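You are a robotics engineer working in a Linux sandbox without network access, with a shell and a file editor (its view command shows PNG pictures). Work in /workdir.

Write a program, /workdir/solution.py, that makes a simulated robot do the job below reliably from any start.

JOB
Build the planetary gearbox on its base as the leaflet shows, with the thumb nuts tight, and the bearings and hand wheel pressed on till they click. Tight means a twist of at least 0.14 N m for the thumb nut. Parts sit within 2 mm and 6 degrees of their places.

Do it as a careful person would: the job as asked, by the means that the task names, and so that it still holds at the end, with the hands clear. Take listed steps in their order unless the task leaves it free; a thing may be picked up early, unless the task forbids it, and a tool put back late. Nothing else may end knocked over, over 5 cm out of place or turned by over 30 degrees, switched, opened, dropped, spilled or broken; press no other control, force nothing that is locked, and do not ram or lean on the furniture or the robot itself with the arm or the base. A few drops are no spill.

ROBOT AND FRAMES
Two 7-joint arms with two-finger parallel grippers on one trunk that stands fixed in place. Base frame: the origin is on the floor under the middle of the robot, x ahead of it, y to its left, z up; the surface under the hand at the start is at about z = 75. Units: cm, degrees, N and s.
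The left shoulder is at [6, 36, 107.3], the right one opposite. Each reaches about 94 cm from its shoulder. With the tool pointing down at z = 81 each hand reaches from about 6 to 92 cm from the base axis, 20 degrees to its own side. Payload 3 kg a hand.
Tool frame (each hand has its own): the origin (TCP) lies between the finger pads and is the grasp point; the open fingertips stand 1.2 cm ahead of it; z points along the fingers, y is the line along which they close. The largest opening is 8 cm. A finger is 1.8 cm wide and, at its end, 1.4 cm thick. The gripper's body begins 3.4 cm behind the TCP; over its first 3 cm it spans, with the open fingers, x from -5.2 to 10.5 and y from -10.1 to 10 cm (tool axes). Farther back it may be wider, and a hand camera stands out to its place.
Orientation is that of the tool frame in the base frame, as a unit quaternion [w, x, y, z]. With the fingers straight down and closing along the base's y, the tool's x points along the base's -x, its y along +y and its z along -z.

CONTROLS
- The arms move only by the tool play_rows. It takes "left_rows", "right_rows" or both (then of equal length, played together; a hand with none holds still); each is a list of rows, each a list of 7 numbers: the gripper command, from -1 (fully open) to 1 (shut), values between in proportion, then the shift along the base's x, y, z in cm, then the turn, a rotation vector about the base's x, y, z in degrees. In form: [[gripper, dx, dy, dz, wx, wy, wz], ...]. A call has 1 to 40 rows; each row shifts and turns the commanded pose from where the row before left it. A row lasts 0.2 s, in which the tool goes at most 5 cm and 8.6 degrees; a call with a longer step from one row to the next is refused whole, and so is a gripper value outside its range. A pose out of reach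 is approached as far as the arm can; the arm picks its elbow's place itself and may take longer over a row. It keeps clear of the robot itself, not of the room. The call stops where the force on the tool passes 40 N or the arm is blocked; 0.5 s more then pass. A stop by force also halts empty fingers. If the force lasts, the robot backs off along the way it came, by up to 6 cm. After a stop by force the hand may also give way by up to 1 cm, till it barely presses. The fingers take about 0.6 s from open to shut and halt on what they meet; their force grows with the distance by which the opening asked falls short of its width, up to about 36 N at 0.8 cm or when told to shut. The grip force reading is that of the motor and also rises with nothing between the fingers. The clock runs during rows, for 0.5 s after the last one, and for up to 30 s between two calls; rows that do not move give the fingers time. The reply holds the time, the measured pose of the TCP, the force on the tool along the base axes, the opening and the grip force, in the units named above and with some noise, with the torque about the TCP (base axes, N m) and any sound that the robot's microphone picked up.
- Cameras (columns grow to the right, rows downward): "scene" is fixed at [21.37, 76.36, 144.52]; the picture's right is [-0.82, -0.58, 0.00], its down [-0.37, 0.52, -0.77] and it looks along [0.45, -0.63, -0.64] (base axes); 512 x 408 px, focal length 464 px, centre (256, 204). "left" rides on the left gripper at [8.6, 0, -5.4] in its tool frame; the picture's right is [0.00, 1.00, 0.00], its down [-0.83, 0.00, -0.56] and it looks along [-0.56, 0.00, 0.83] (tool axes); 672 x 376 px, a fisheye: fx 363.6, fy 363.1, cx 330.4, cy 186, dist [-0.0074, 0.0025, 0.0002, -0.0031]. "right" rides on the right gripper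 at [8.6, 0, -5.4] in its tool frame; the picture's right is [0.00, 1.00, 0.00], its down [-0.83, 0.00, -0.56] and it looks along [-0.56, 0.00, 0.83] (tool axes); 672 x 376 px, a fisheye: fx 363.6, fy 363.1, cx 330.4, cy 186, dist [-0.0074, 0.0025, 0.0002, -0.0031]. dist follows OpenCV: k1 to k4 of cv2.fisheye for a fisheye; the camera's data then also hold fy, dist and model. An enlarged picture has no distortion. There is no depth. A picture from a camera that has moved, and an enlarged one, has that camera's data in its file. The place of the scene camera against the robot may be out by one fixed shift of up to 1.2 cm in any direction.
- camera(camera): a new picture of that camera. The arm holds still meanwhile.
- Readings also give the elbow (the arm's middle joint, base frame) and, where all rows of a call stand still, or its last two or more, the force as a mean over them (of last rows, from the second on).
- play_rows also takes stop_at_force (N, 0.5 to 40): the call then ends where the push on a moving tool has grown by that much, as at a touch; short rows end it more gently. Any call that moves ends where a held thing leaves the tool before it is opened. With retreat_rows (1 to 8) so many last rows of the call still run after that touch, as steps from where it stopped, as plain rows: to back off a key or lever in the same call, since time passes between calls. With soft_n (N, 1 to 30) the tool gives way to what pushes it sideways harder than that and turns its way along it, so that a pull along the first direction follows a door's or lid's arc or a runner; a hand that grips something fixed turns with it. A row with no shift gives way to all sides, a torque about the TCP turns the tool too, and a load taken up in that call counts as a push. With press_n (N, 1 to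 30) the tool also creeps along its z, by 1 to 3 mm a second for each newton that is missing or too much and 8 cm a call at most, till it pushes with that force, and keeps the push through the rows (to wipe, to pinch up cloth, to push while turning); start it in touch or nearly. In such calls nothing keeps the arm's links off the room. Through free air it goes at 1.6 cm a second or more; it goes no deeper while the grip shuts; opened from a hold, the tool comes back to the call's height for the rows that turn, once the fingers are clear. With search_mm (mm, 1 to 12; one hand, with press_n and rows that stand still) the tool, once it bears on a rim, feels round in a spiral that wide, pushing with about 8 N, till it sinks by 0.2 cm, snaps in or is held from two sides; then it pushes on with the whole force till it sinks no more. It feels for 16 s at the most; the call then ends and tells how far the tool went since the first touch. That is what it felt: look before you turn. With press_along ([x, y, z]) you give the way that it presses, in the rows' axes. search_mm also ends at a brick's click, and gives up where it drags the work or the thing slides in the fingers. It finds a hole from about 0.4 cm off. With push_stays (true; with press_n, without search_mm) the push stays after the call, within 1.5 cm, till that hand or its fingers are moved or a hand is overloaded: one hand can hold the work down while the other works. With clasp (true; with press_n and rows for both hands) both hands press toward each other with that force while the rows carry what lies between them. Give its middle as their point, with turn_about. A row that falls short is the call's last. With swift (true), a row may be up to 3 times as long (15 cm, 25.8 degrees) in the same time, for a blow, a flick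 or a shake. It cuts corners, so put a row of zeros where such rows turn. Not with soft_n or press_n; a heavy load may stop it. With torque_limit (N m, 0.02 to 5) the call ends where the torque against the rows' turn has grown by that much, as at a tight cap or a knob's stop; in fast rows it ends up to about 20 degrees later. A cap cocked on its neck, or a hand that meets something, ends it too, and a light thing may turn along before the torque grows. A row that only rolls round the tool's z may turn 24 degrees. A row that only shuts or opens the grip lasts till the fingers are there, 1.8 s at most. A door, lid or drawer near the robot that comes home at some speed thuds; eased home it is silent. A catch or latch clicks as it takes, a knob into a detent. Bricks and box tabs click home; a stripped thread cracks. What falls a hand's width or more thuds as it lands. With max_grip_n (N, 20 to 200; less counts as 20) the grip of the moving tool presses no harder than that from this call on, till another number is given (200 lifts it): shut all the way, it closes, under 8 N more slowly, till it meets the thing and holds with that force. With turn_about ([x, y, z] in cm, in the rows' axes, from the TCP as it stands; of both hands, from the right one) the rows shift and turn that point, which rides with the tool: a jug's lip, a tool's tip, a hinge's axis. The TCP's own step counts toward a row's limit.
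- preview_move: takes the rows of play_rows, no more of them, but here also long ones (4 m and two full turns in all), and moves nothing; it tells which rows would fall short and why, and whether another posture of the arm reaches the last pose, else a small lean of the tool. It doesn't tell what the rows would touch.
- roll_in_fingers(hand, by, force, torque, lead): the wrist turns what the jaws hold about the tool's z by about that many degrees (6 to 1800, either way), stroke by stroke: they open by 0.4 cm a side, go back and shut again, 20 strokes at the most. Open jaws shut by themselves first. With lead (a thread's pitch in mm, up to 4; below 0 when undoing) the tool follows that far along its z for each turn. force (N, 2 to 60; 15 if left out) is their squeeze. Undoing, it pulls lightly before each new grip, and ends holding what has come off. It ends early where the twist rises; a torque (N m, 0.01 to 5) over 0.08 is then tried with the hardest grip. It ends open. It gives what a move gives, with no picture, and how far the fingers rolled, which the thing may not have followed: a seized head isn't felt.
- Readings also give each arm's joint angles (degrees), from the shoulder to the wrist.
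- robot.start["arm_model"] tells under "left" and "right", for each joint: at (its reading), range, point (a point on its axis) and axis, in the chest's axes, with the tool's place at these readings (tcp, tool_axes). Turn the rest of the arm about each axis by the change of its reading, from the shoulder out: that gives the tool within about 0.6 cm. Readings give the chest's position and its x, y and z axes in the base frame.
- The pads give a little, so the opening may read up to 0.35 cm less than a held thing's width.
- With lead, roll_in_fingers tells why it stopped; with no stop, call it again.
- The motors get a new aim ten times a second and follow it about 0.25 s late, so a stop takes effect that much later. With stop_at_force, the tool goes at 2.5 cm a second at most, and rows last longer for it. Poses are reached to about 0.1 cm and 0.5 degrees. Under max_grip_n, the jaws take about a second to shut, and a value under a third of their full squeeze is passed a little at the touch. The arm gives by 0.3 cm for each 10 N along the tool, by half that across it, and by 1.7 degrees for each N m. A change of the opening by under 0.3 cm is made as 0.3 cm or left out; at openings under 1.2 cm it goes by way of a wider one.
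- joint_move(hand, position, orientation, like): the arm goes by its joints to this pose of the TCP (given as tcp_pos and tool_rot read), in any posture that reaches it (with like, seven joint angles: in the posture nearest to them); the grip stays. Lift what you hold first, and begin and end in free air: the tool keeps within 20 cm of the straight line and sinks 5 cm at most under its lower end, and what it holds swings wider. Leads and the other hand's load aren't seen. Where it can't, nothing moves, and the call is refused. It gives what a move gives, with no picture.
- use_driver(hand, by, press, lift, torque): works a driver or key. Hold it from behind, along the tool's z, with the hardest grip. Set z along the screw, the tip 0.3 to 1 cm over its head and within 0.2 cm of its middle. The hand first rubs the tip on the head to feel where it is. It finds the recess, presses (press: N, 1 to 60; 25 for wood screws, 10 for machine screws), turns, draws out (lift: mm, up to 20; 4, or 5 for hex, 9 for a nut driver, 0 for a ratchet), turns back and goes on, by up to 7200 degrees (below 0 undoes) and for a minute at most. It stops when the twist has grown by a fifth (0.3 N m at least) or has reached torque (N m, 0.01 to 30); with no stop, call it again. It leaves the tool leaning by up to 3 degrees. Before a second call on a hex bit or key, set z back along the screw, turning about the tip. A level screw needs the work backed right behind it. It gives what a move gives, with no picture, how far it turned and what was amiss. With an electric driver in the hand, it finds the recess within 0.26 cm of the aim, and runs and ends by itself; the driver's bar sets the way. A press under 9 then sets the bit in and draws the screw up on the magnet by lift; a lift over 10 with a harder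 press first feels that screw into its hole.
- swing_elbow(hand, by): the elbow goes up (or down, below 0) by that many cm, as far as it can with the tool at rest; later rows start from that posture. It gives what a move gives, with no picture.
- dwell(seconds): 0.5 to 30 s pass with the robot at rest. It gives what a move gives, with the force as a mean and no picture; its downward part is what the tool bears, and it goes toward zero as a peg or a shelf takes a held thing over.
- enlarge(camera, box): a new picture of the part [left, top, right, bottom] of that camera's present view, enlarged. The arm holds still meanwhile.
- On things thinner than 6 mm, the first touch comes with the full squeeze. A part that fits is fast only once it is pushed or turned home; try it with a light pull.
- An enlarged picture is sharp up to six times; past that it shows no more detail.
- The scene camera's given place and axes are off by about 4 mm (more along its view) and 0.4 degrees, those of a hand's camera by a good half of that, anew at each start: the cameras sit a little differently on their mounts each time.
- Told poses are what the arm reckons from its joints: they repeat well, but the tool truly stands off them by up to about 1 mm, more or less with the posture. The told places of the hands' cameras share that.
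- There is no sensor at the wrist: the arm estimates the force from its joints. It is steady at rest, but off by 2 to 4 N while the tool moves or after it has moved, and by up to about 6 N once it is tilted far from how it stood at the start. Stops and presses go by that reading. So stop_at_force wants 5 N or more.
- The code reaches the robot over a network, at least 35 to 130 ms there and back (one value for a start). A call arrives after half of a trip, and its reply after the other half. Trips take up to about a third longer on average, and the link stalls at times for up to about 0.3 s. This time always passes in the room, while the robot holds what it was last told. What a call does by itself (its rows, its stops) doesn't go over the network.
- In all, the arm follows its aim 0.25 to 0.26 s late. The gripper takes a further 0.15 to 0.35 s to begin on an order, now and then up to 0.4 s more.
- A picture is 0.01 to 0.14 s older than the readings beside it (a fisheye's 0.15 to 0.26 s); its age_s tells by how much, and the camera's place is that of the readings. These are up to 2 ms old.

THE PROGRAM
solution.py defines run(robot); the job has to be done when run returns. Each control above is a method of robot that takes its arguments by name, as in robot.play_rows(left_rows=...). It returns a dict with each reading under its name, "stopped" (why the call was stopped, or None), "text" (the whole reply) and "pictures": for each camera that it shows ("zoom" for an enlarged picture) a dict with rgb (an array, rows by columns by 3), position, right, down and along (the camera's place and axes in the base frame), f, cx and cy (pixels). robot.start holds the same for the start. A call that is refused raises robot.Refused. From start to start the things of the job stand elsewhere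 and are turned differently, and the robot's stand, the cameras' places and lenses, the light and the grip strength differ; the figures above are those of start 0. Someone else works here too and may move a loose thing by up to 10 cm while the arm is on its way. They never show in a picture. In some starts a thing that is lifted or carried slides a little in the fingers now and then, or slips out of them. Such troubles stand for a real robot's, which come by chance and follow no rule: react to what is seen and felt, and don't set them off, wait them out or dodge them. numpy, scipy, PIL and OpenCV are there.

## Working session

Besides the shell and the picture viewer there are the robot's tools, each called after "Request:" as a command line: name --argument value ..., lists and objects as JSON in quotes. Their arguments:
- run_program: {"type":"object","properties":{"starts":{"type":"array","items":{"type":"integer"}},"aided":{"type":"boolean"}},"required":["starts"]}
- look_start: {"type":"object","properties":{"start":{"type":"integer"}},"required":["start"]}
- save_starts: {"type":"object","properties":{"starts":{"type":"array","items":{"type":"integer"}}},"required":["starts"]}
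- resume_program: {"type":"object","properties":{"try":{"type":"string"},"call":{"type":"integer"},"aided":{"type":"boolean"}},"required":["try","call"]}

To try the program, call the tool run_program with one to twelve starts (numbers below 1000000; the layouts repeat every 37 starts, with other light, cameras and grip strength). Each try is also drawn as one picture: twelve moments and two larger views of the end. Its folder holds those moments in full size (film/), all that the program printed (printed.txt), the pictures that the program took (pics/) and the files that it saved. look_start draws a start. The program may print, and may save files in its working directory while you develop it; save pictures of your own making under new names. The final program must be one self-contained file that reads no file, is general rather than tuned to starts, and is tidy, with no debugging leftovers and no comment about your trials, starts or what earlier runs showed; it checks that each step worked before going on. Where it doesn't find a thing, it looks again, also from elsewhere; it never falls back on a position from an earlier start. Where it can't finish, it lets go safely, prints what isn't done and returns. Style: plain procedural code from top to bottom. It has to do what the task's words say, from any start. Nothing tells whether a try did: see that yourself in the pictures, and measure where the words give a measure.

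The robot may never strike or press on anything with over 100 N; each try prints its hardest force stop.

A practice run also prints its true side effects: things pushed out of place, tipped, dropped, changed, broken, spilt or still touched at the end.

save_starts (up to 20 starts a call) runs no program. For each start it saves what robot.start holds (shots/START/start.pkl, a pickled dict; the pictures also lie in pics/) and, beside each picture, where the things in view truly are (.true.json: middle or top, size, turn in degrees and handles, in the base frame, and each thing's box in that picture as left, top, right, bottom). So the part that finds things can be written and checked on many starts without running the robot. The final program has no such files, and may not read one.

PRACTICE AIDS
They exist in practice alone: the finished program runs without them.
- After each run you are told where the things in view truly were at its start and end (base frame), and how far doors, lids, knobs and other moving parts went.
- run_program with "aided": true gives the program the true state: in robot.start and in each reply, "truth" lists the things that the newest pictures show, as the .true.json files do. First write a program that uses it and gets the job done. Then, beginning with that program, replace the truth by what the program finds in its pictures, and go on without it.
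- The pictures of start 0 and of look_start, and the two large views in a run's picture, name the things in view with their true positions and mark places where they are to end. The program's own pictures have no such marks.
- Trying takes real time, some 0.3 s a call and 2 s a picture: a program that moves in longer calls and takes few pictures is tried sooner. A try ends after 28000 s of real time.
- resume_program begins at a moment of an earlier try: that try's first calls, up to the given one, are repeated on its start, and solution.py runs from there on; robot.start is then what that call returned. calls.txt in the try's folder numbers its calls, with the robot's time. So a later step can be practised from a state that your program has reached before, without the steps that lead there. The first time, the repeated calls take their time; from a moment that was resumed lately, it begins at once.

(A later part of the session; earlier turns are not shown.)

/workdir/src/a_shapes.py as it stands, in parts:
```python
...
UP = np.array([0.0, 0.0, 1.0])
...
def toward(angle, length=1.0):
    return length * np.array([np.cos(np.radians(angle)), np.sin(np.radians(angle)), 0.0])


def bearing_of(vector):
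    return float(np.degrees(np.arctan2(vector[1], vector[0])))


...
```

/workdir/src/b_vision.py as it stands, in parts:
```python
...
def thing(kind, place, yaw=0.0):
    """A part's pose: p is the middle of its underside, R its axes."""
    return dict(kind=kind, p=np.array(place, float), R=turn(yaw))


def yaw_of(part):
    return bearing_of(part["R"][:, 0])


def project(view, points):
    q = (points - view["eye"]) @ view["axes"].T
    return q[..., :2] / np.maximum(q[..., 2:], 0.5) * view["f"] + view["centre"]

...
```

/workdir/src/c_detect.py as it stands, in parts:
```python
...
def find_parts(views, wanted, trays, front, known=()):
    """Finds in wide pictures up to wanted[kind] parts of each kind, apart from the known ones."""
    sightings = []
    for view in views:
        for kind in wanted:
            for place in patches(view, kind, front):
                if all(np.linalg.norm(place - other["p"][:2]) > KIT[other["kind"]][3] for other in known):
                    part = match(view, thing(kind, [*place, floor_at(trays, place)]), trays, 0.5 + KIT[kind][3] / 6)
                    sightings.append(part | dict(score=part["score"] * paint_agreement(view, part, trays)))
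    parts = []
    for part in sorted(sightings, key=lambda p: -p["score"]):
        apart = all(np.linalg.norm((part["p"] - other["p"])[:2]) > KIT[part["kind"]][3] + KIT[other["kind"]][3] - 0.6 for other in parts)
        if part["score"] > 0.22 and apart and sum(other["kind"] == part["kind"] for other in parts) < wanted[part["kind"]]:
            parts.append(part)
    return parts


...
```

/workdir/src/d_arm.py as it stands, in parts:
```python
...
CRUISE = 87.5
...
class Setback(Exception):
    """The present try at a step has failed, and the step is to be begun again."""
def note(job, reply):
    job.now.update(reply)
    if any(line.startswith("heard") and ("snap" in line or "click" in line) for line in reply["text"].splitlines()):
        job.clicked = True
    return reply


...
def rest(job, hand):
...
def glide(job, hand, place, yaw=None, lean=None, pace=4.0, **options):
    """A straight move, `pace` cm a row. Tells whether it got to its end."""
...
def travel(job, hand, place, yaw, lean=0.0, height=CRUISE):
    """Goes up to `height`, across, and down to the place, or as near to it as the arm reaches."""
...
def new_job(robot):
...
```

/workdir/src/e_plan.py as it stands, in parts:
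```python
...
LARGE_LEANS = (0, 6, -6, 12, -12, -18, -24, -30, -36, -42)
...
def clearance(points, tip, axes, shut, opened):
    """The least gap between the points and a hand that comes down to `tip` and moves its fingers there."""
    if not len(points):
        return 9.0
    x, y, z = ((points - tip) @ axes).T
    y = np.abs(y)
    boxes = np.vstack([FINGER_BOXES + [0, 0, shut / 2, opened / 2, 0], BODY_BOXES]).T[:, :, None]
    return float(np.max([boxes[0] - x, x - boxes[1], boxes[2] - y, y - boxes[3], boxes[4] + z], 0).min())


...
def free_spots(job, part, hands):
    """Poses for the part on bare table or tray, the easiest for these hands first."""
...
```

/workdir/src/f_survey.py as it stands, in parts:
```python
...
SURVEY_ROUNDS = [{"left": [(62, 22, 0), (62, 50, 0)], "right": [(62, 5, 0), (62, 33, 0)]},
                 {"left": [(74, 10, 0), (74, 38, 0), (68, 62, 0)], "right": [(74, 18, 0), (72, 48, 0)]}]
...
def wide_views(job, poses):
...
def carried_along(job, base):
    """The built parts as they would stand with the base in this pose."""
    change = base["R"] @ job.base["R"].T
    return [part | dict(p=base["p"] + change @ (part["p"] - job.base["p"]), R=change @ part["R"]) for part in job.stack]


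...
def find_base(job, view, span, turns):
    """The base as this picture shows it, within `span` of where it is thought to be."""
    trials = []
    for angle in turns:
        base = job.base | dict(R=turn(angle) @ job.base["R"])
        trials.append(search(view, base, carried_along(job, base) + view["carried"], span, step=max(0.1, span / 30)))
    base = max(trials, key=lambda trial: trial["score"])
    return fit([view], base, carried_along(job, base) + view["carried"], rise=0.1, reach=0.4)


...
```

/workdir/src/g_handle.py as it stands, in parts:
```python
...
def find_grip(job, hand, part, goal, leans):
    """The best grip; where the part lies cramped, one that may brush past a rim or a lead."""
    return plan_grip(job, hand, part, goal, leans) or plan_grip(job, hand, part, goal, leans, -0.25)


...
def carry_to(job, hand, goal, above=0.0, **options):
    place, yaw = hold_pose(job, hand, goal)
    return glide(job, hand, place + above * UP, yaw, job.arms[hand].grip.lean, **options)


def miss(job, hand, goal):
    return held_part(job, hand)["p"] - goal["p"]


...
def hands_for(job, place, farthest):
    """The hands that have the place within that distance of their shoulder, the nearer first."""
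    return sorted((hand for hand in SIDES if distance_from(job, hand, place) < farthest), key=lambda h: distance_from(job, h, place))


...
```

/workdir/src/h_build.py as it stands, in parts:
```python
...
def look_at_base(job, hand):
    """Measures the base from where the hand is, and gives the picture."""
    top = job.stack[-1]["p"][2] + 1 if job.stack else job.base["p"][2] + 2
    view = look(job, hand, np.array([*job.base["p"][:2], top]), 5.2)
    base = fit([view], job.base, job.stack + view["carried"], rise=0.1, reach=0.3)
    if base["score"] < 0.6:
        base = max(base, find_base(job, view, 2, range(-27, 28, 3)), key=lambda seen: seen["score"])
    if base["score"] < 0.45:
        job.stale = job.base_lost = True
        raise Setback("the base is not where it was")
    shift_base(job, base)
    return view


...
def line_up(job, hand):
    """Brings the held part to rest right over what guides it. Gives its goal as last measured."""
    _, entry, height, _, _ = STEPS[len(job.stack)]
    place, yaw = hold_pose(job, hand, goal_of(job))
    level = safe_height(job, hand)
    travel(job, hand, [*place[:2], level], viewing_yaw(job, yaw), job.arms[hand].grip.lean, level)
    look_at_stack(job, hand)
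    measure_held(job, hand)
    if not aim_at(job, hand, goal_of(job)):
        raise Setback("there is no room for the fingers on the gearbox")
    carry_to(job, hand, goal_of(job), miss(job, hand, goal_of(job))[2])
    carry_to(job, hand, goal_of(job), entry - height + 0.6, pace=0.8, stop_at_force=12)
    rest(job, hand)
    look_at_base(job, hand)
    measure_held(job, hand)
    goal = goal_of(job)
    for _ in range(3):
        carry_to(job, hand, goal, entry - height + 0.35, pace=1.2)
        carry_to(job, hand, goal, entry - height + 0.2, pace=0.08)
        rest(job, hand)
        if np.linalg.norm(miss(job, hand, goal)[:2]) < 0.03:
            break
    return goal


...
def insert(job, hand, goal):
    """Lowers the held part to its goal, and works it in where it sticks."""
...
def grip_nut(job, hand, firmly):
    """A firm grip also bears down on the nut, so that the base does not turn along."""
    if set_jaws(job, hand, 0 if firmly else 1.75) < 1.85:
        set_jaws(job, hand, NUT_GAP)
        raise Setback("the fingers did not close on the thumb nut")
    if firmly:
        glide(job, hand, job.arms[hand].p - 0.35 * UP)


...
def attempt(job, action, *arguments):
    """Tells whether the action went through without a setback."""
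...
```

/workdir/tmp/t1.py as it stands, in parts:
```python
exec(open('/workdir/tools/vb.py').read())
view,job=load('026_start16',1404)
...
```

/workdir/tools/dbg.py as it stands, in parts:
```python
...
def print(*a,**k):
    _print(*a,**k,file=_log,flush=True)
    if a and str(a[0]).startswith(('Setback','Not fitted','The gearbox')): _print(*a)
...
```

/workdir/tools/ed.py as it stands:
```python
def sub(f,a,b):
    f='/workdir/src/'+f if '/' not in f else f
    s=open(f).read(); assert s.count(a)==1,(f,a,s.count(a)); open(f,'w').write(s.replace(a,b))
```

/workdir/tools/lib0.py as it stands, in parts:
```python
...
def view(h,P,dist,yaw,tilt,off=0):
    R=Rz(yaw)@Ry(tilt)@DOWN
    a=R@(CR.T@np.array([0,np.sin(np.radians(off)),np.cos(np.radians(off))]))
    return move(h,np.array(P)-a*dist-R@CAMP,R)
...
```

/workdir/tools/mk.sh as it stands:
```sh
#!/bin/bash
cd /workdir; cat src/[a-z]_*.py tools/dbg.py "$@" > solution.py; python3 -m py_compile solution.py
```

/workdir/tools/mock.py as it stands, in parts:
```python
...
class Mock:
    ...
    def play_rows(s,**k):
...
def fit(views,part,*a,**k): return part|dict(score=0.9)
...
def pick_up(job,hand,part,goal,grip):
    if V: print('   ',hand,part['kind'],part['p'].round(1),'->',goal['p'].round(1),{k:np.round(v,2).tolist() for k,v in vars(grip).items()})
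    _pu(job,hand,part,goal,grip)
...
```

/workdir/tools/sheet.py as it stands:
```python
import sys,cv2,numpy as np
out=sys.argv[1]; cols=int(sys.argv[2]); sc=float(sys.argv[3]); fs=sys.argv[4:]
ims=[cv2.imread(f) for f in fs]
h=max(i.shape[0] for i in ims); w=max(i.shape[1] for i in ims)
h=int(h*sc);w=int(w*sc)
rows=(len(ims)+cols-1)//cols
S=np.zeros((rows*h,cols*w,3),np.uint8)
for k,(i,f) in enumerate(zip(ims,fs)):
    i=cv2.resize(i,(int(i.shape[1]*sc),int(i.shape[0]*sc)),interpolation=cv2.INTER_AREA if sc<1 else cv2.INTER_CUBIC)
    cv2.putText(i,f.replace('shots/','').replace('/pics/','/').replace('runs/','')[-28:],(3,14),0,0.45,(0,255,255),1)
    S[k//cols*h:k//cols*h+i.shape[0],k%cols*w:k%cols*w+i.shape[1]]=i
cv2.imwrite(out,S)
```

```bash
cd /workdir && cat tools/ed.py; ls shots | tr '\n' ' '; cat > tmp/e1.py <<'E'
import sys; sys.path.insert(0,'/workdir/tools')
from ed import sub
sub('e_plan.py','''    """The least gap between the points and a hand that comes down to `tip` and moves its fingers there."""
''','''    """The least gap between the points and a hand that comes straight down to `tip` and moves its fingers there."""
''')
sub('e_plan.py','''    return float(np.max([boxes[0] - x, x - boxes[1], boxes[2] - y, y - boxes[3], boxes[4] + z], 0).min())
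''','''    passed = x + np.maximum(-z - boxes[4], 0) * axes[2, 0] / axes[2, 2]
    gaps = [boxes[0] - np.maximum(x, passed), np.minimum(x, passed) - boxes[1], boxes[2] - y, y - boxes[3], boxes[4] + z]
    return float(np.max(gaps, 0).min())
''')
sub('f_survey.py','''    base = max(trials, key=lambda trial: trial["score"])
    return fit([view], base, carried_along(job, base) + view["carried"], rise=0.1, reach=0.4)
''','''    trials.sort(key=score_of)
    return max((fit([view], base, carried_along(job, base) + view["carried"], rise=0.1, reach=0.4) for base in trials[-4:]), key=score_of)
''')
sub('a_shapes.py','''def yaw_of(part):
    return bearing_of(part["R"][:, 0])
''','''def yaw_of(part):
    return bearing_of(part["R"][:, 0])


def score_of(part):
    return part["score"]
''')
sub('h_build.py','glide(job, hand, job.arms[hand].p - 0.35 * UP)','glide(job, hand, job.arms[hand].p - 0.5 * UP)')
sub('h_build.py','''        carry_to(job, hand, goal, entry - height + 0.35, pace=1.2)
        carry_to(job, hand, goal, entry - height + 0.2, pace=0.08)
        rest(job, hand)
        if np.linalg.norm(miss(job, hand, goal)[:2]) < 0.03:
            break
''','''        free = all(carry_to(job, hand, goal, entry - height + gap, pace=pace, stop_at_force=12) for gap, pace in ((0.35, 0.4), (0.2, 0.08)))
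        rest(job, hand)
        if not free or np.linalg.norm(miss(job, hand, goal)[:2]) < 0.03:
            break
''')
E
python3 tmp/e1.py; sed -i 's/key=lambda seen: seen\["score"\]/key=score_of/g; s/key=lambda p: -p\["score"\]/key=score_of, reverse=True/' src/*.py; grep -n "score_of" src/*.py; cat tools/mock.py | head -80
```

```text
def sub(f,a,b):
    f='/workdir/src/'+f if '/' not in f else f
    s=open(f).read(); assert s.count(a)==1,(f,a,s.count(a)); open(f,'w').write(s.replace(a,b))
0 1 10 11 12 13 14 15 16 17 18 19 2 3 4 5 6 7 8 9 src/c_detect.py:139:    for part in sorted(sightings, key=score_of, reverse=True):
src/f_survey.py:47:    trials.sort(key=score_of)
src/f_survey.py:48:    return max((fit([view], base, carried_along(job, base) + view["carried"], rise=0.1, reach=0.4) for base in trials[-4:]), key=score_of)
src/f_survey.py:54:        base = max((find_base(job, view, 12, range(-180, 180, 6)) for view in views), key=score_of)
src/h_build.py:59:        base = max(base, find_base(job, view, 2, range(-27, 28, 3)), key=score_of)
src/h_build.py:310:    return max(sightings, key=score_of)
import sys,pickle,time,glob
for f in sorted(glob.glob('/workdir/src/[a-z]_*.py')): exec(open(f).read())
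class Refused(Exception): pass
class Mock:
    Refused=Refused
    def __init__(s):
        s.start=pickle.load(open('/workdir/shots/0/start.pkl','rb')); s.st={k:v for k,v in s.start.items() if k!='pictures'}; s.st['text']=''; s.st['stopped']=None; s.n=0; s.rows=0
    def dwell(s,seconds): s.n+=1; return dict(s.st)
    def play_rows(s,**k):
        s.n+=1
        h='left' if 'left_rows' in k else 'right'; rows=k[h+'_rows']; assert 1<=len(rows)<=40; s.rows+=len(rows)
        p=np.array(s.st[h+'_tcp_pos']); w,x,y,z=s.st[h+'_tool_rot']; R=Rotation.from_quat([x,y,z,w]); s.st['text']=''
        for r in rows:
            r=np.array(r); assert np.linalg.norm(r[1:4])<=5 and -1<=r[0]<=1,r
            assert np.linalg.norm(r[4:])<=8.6 or (np.linalg.norm(r[1:6])==0 and abs(r[6])<=24 and abs(R.as_matrix()[2,2])>0.999),r
            p=p+r[1:4]; R=Rotation.from_rotvec(r[4:],degrees=True)*R; A=R.as_matrix()
            sr=spare_reach(J,h,p+TIP*A[:,2],A)
            if sr<-0.1: print('      REACH',h,p.round(1),round(sr,1),sys._getframe(3).f_code.co_name)
        x,y,z,w=R.as_quat(); s.st[h+'_tcp_pos']=list(p); s.st[h+'_tool_rot']=[w,x,y,z]
        width=(1-r[0])*4; tip=p+TIP*A[:,2]
        for part in J.loose+J.stack[-1:]:
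            if np.linalg.norm((part['p']-tip)[:2])<1.2 and tip[2]<part['p'][2]+height_of(part)-0.1: width=max(width,GRIPS[part['kind']][0]-0.1)
        if J.arms[h].held: width=GRIPS[J.arms[h].held['kind']][0]-0.1
        if sys._getframe(3).f_code.co_name=='draw_base_in': width=max(width,0.5)
        if sys._getframe(2).f_code.co_name=='press_home': s.st['text']='heard: snap'
        s.st[h+'_gripper_width']=width; s.st[h+'_moment']=[0,0,0.3*(r[0]>0.9)]
        return dict(s.st)
def look(*a): return dict(carried=[])
def fit(views,part,*a,**k): return part|dict(score=0.9)
def search(view,part,*a,**k): return part|dict(score=0.9)
def calibrate(job,hand): job.arms[hand].calibrated=True
def survey(job):
    if not job.base:
        front,trays,parts,bare,cl=pickle.load(open(f'/workdir/tmp/det{N}.pkl','rb'))
        vars(job).update(trays=trays,bare=bare,clutter=cl,front=front,base=[p for p in parts if p['kind']=='base'][0],loose=[p for p in parts if p['kind']!='base'])
    job.stale=False
_pu=pick_up
def pick_up(job,hand,part,goal,grip):
    if V: print('   ',hand,part['kind'],part['p'].round(1),'->',goal['p'].round(1),{k:np.round(v,2).tolist() for k,v in vars(grip).items()})
    _pu(job,hand,part,goal,grip)
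V='-v' in sys.argv
for N in [int(a) for a in sys.argv[1:] if a!='-v']:
    t=time.time(); r=Mock(); J=new_job(r); build(J); print(N,'calls',r.n,'rows',r.rows,'%.0f s'%(time.time()-t))Traceback (most recent call last):
  File "/workdir/tmp/e1.py", line 16, in <module>
    sub('a_shapes.py','''def yaw_of(part):
    ~~~^^^^^^^^^^^^^^^^^^^^^^^^^^^^^^^^^^^
        return bearing_of(part["R"][:, 0])
        ^^^^^^^^^^^^^^^^^^^^^^^^^^^^^^^^^^
    ...<5 lines>...
        return part["score"]
        ^^^^^^^^^^^^^^^^^^^^
    ''')
    ^^^^
  File "/workdir/tools/ed.py", line 3, in sub
    s=open(f).read(); assert s.count(a)==1,(f,a,s.count(a)); open(f,'w').write(s.replace(a,b))
                             ^^^^^^^^^^^^^
AssertionError: ('/workdir/src/a_shapes.py', 'def yaw_of(part):\n    return bearing_of(part["R"][:, 0])\n', 0)
```

```bash
cd /workdir && python3 - <<'E'
s=open('tmp/e1.py').read()
i=s.index("sub('a_shapes.py'")
head="import sys; sys.path.insert(0,'/workdir/tools')\nfrom ed import sub\n"
exec(head+s[i:].replace("sub('a_shapes.py'","sub('b_vision.py'"))
E
time python3 tools/mock.py 0 1 2 3 4 5 7 8 9 10 2>&1 | cut -c1-150
```

```text
The gearbox is built.
0 calls 851 rows 3071 21 s
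Traceback (most recent call last):
  File "/workdir/tools/mock.py", line 43, in <module>
    t=time.time(); r=Mock(); J=new_job(r); build(J); print(N,'calls',r.n,'rows',r.rows,'%.0f s'%(time.time()-t))
                                           ~~~~~^^^
  File "<string>", line 382, in build
  File "<string>", line 372, in attempt
  File "<string>", line 342, in next_move
  File "/workdir/tools/mock.py", line 34, in survey
    front,trays,parts,bare,cl=pickle.load(open(f'/workdir/tmp/det{N}.pkl','rb'))
                                          ~~~~^^^^^^^^^^^^^^^^^^^^^^^^^^^^^^^^^
FileNotFoundError: [Errno 2] No such file or directory: '/workdir/tmp/det1.pkl'
real	0m22.272s
user	0m21.773s
sys	0m0.301s
```

```bash
cd /workdir && ls tmp/det*.pkl; time python3 tools/mock.py $(ls tmp/det*.pkl | grep -o '[0-9]*' | sort -n | tr '\n' ' ') 2>&1 | cut -c1-150
```

```text
tmp/det0.pkl
tmp/det10.pkl
tmp/det13.pkl
tmp/det14.pkl
tmp/det15.pkl
tmp/det16.pkl
tmp/det17.pkl
tmp/det18.pkl
tmp/det19.pkl
tmp/det4.pkl
tmp/det6.pkl
tmp/det9.pkl
The gearbox is built.
0 calls 851 rows 3071 20 s
The gearbox is built.
4 calls 780 rows 3031 19 s
Setback: the fingers did not close on the bearing
Setback: the fingers did not close on the bearing
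Setback: the fingers did not close on the bearing
Setback: the fingers did not close on the bearing
Setback: the fingers did not close on the bearing
Setback: the fingers did not close on the bearing
Setback: the fingers did not close on the bearing
Setback: the fingers did not close on the bearing
Setback: the fingers did not close on the bearing
Setback: the fingers did not close on the bearing
Not fitted: bearing, thumb nut, thumb nut, thumb nut, hand wheel
6 calls 615 rows 2452 111 s
The gearbox is built.
9 calls 791 rows 2875 20 s
The gearbox is built.
10 calls 951 rows 3632 34 s
The gearbox is built.
13 calls 912 rows 3364 28 s
The gearbox is built.
14 calls 862 rows 3118 23 s
The gearbox is built.
15 calls 812 rows 2896 18 s
The gearbox is built.
16 calls 976 rows 3781 45 s
The gearbox is built.
17 calls 773 rows 2784 17 s
The gearbox is built.
18 calls 951 rows 3612 29 s
The gearbox is built.
19 calls 887 rows 3358 18 s
real	6m22.896s
user	6m16.168s
sys	0m4.148s
```

```bash
cd /workdir && cat > tools/drop.py <<'E'
def run(robot):
    job=new_job(robot); rng=np.random.default_rng(int(abs(robot.start['left_tcp_pos'][0])*100))
    while job.stale or not all(a.calibrated for a in job.arms.values()): attempt(job,next_move)
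    todo=list(job.loose)
    todo.sort(key=lambda p:p['p'][1])
    def drop(job,part):
        hand=hands_for(job,part['p'],200)[0]
        goal=thing(part['kind'],part['p'],yaw_of(part))
        grip=find_grip(job,hand,part,goal,LARGE_LEANS)
        if not grip: raise Setback('no grip')
        pick_up(job,hand,part,goal,grip)
        a=job.arms[hand]
        spots=[s for s in free_spots(job,part,(hand,hand))]
        spot=spots[0]
        d=toward(rng.uniform(90,270),3.0)
        travel(job,hand,[*(spot['p']-2*d)[:2],CRUISE],a.yaw,a.lean)
        rows=[[1,*d,0,0,0]]+[[-1,*d,0,0,0]]*3
        a.held=None; a.jaws=-1.0
        r=note(job,job.robot.play_rows(**{hand+'_rows':rows})); rest(job,hand)
        job.loose.append(spot)
        print('dropped',part['kind'],spot['p'].round(1))
    for part in todo:
        if not attempt(job,drop,part): attempt(job,back_off)
    for k,v in enumerate(wide_views(job,SURVEY_ROUNDS[0])+wide_views(job,SURVEY_ROUNDS[1])): cv2.imwrite(f'wide{k}.png',v['rgb'][:,:,::-1])
E
tools/mk.sh tools/drop.py
```

```text
(no output)
```

Request:
run_program --starts '[15,17,9]'

```text
start 15: the program ran to its end; ended at 702 s after 460 calls; force stops 0; side effects: gb nut2 on the floor; picture: runs/027_start15/film.png
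truly, at the start (base frame, cm): gearbox base middle [77.5, 21.0, 79.4], turned -86.0 degrees; output carrier middle [75.3, 35.8, 76.9], turned -89.0 degrees; upper carrier middle [77.3, 3.1, 76.4], turned -111.0 degrees; planet gear middle [65.4, 41.7, 76.0], turned -89.0 degrees; planet gear middle [65.5, 37.2, 76.0], turned -72.0 degrees; planet gear middle [65.5, 32.7, 76.0], turned -55.0 degrees; ring gear middle [75.0, 46.3, 76.0], turned -89.0 degrees; planet gear middle [66.2, 7.1, 76.0], turned -89.0 degrees; planet gear middle [66.3, 2.6, 76.0], turned -72.0 degrees; planet gear middle [67.9, -1.5, 76.0], turned 130.0 degrees; ring gear middle [76.1, -6.2, 76.0], turned -89.0 degrees; sun gear middle [65.4, 46.2, 76.5], turned -89.0 degrees; input gear middle [66.8, -26.1, 77.1], turned -90.0 degrees; spacer ring middle [75.0, 56.8, 76.0], turned -89.0 degrees; gearbox cover middle [76.3, -16.7, 75.9], turned -89.0 degrees; large bearing middle [65.3, 50.7, 75.8], turned -89.0 degrees
truly, at the end (base frame, cm): gearbox base middle [77.5, 21.0, 79.4], turned -86.0 degrees; output carrier middle [77.0, 40.1, 76.9], turned -86.0 degrees; upper carrier middle [75.3, 3.4, 76.4], turned -112.0 degrees; planet gear middle [65.6, 44.4, 76.0], turned -89.0 degrees; planet gear middle [68.8, 38.3, 76.0], turned -72.0 degrees; planet gear middle [75.7, 69.9, 75.6], turned -56.0 degrees; ring gear middle [85.2, 35.9, 75.6], turned -89.0 degrees; planet gear middle [61.4, 24.2, 75.6], turned -106.0 degrees; planet gear middle [66.3, 21.0, 75.6], turned -72.0 degrees; planet gear middle [67.2, -3.1, 76.0], turned 130.0 degrees; ring gear middle [79.3, -13.9, 76.5], turned 48.0 degrees; sun gear middle [63.2, 49.1, 76.3], turned 123.0 degrees; input gear middle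 [63.3, -25.6, 75.8], turned 32.0 degrees; spacer ring middle [75.0, 56.8, 76.0], turned -89.0 degrees; gearbox cover middle [74.6, -13.6, 75.9], turned -85.0 degrees; large bearing middle [67.2, 50.8, 75.8], turned -89.0 degrees
Setback: the fingers met something beside the spacer ring

start 17: the program ran to its end; ended at 704 s after 462 calls; force stops 0; side effects: none; picture: runs/027_start17/film.png
truly, at the start (base frame, cm): gearbox base middle [74.8, 5.1, 79.4], turned -148.0 degrees; output carrier middle [71.1, 22.4, 76.9], turned -91.0 degrees; upper carrier middle [70.8, -11.0, 76.4], turned -90.0 degrees; planet gear middle [61.4, 28.5, 76.0], turned -91.0 degrees; planet gear middle [61.4, 24.0, 76.0], turned -74.0 degrees; planet gear middle [61.3, 19.5, 76.0], turned -57.0 degrees; ring gear middle [71.2, 32.9, 76.0], turned -91.0 degrees; planet gear middle [61.0, -8.0, 76.0], turned -90.0 degrees; planet gear middle [61.0, -12.5, 76.0], turned -73.0 degrees; planet gear middle [63.4, -19.4, 76.0], turned -33.0 degrees; ring gear middle [70.7, -21.5, 76.0], turned -90.0 degrees; sun gear middle [61.5, 33.0, 76.5], turned -91.0 degrees; input gear middle [65.6, -12.6, 77.5], turned 178.0 degrees; spacer ring middle [71.3, 43.4, 76.0], turned -91.0 degrees; gearbox cover middle [70.7, -32.0, 75.9], turned -90.0 degrees; large bearing middle [61.6, 37.5, 75.8], turned -91.0 degrees
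truly, at the end (base frame, cm): gearbox base middle [74.8, 5.1, 79.4], turned -148.0 degrees; output carrier middle [70.6, 56.4, 76.5], turned -91.0 degrees; upper carrier middle [70.0, -13.7, 76.4], turned -91.0 degrees; planet gear middle [62.1, 54.4, 75.6], turned -112.0 degrees; planet gear middle [61.8, 23.1, 76.0], turned -74.0 degrees; planet gear middle [79.2, 30.1, 75.6], turned -58.0 degrees; ring gear middle [73.3, 65.0, 75.6], turned -92.0 degrees; planet gear middle [69.1, -8.5, 76.0], turned -89.0 degrees; planet gear middle [59.1, -16.2, 76.0], turned -73.0 degrees; planet gear middle [66.9, -30.8, 76.0], turned -34.0 degrees; ring gear middle [83.2, -33.6, 75.6], turned -90.0 degrees; sun gear middle [71.7, 27.6, 76.5], turned -91.0 degrees; input gear middle [64.4, 4.5, 75.8], turned -153.0 degrees; spacer ring middle [79.6, 44.8, 76.1], turned -93.0 degrees; gearbox cover middle [61.2, 2.5, 75.5], turned -90.0 degrees; large bearing middle [64.4, 60.1, 75.4], turned -91.0 degrees
Setback: the bearing slipped out of the fingers

start 9: the program ran to its end; ended at 774 s after 484 calls; force stops 0; side effects: none; picture: runs/027_start9/film.png
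truly, at the start (base frame, cm): gearbox base middle [74.3, 0.0, 79.4], turned 83.0 degrees; output carrier middle [70.2, 15.9, 76.9], turned -96.0 degrees; upper carrier middle [70.8, -16.0, 76.4], turned -90.0 degrees; planet gear middle [61.1, 22.9, 76.0], turned -96.0 degrees; planet gear middle [60.7, 18.4, 76.0], turned -79.0 degrees; planet gear middle [60.2, 13.9, 76.0], turned -62.0 degrees; ring gear middle [71.2, 26.3, 76.0], turned -96.0 degrees; planet gear middle [61.0, -13.0, 76.0], turned -90.0 degrees; planet gear middle [63.9, -20.5, 76.0], turned -39.0 degrees; planet gear middle [71.1, -45.9, 75.6], turned 79.0 degrees; ring gear middle [70.7, -26.5, 76.0], turned -90.0 degrees; sun gear middle [61.6, 27.3, 76.5], turned -96.0 degrees; input gear middle [63.0, -26.5, 77.5], turned -120.0 degrees; spacer ring middle [72.3, 36.8, 76.0], turned -96.0 degrees; gearbox cover middle [70.7, -37.0, 75.9], turned -90.0 degrees; large bearing middle [62.1, 31.8, 75.8], turned -96.0 degrees
truly, at the end (base frame, cm): gearbox base middle [74.3, 0.0, 79.4], turned 83.0 degrees; output carrier middle [71.8, 49.3, 76.5], turned -97.0 degrees; upper carrier middle [67.1, -16.7, 76.4], turned -89.0 degrees; planet gear middle [63.1, 48.8, 75.6], turned -95.0 degrees; planet gear middle [62.6, 17.9, 76.0], turned -79.0 degrees; planet gear middle [62.3, 4.6, 75.6], turned 55.0 degrees; ring gear middle [64.4, 57.2, 75.6], turned -96.0 degrees; planet gear middle [70.1, -21.2, 76.0], turned -90.0 degrees; planet gear middle [61.3, -17.5, 76.0], turned -39.0 degrees; planet gear middle [81.4, -44.4, 75.6], turned 79.0 degrees; ring gear middle [79.8, -10.9, 76.1], turned -90.0 degrees; sun gear middle [61.7, 25.5, 76.5], turned -96.0 degrees; input gear middle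 [58.8, -35.2, 77.5], turned -122.0 degrees; spacer ring middle [75.4, 67.1, 75.6], turned -95.0 degrees; gearbox cover middle [62.1, 0.2, 75.5], turned -90.0 degrees; large bearing middle [72.7, 56.7, 75.4], turned -96.0 degrees
```

```bash
cd /workdir && ls runs/027_start15/wide*; grep -c dropped runs/027_start*/log.txt; python3 tools/sheet.py tmp/s.png 4 0.6 runs/027_start15/wide[0-3].png runs/027_start17/wide[0-3].png runs/027_start9/wide[0-3].png
```

```text
runs/027_start15/wide0.png
runs/027_start15/wide1.png
runs/027_start15/wide2.png
runs/027_start15/wide3.png
runs/027_start15/wide4.png
runs/027_start15/wide5.png
runs/027_start15/wide6.png
runs/027_start15/wide7.png
runs/027_start15/wide8.png
runs/027_start15/log.txt:19
runs/027_start17/log.txt:19
runs/027_start9/log.txt:20
```

View /workdir/tmp/s.png

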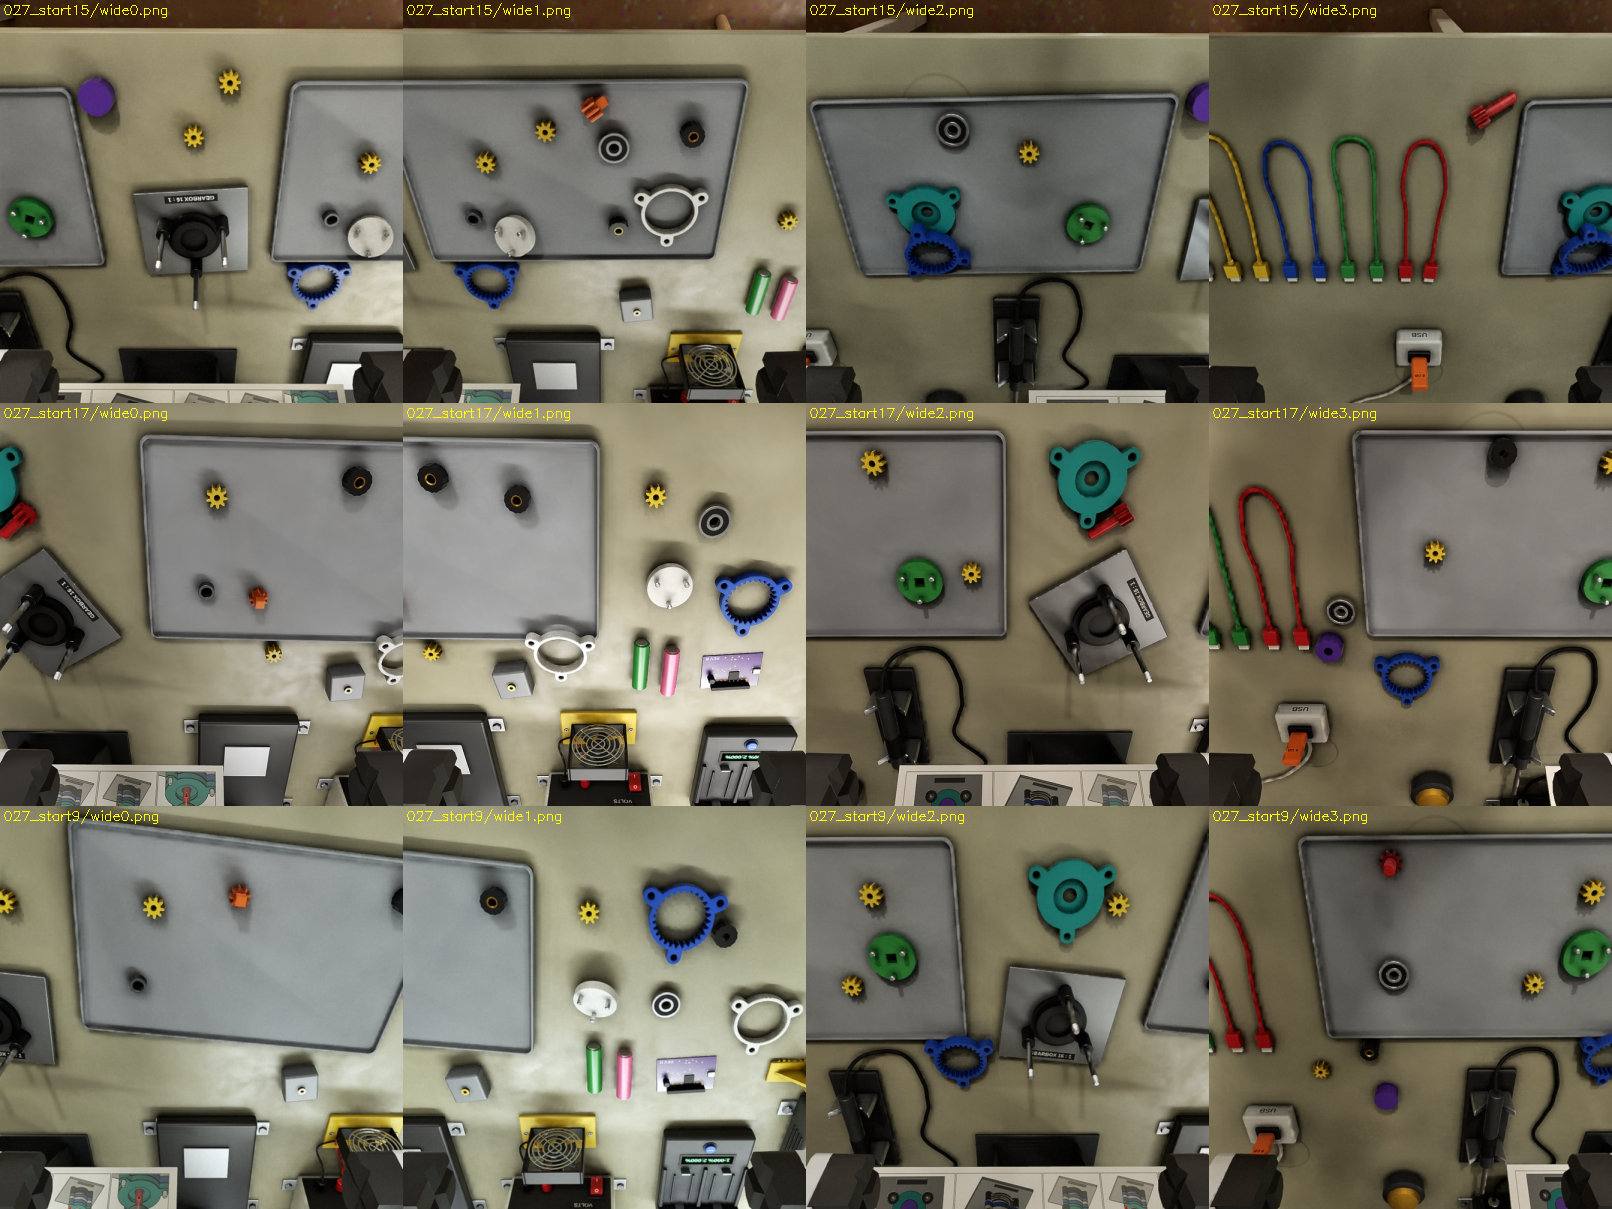

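```bash
cd /workdir && grep -B3 -A3 "slipped out" runs/027_start17/log.txt | cut -c1-220; tools/mk.sh
```

```text
  located bearing [ 73.87 -40.46  75.03] yaw 0.0 tilt [-0.  0.] s 0.98 [-0.02 -0.01  0.03] 0 dbg_0077
    [81] >> stopped in row 6 (right hand): the held thing left the tool; the commanded pose is now the measured one | 
    [81] play: p [ 73.91 -40.82  79.21] err [-0.06 -0.07 -0.22] F [0.2, -0.9, -2.5] M [-0.03, -0.08, -0.06] w 0.0 t 179.5
Setback: the bearing slipped out of the fingers
=== call 82 BACKOFF t 180.6 real 303 cpu 112
pick right cover [ 69.9  -31.92  75.4 ] yaw 0.0 tilt [0. 0.] s 0.92 -> [ 69.9 -31.9  75.4] turn=0 offset=-0.3 height=0.2 lean=0 cost=0.02 take_yaw=0.02 put_yaw=0.02 rooms=[0.46, 0.46]
  located cover [ 70.01 -31.96  75.42] yaw 0.0 tilt [0. 0.] s 0.93 [ 0.11 -0.04  0.02] 0 dbg_0088
```

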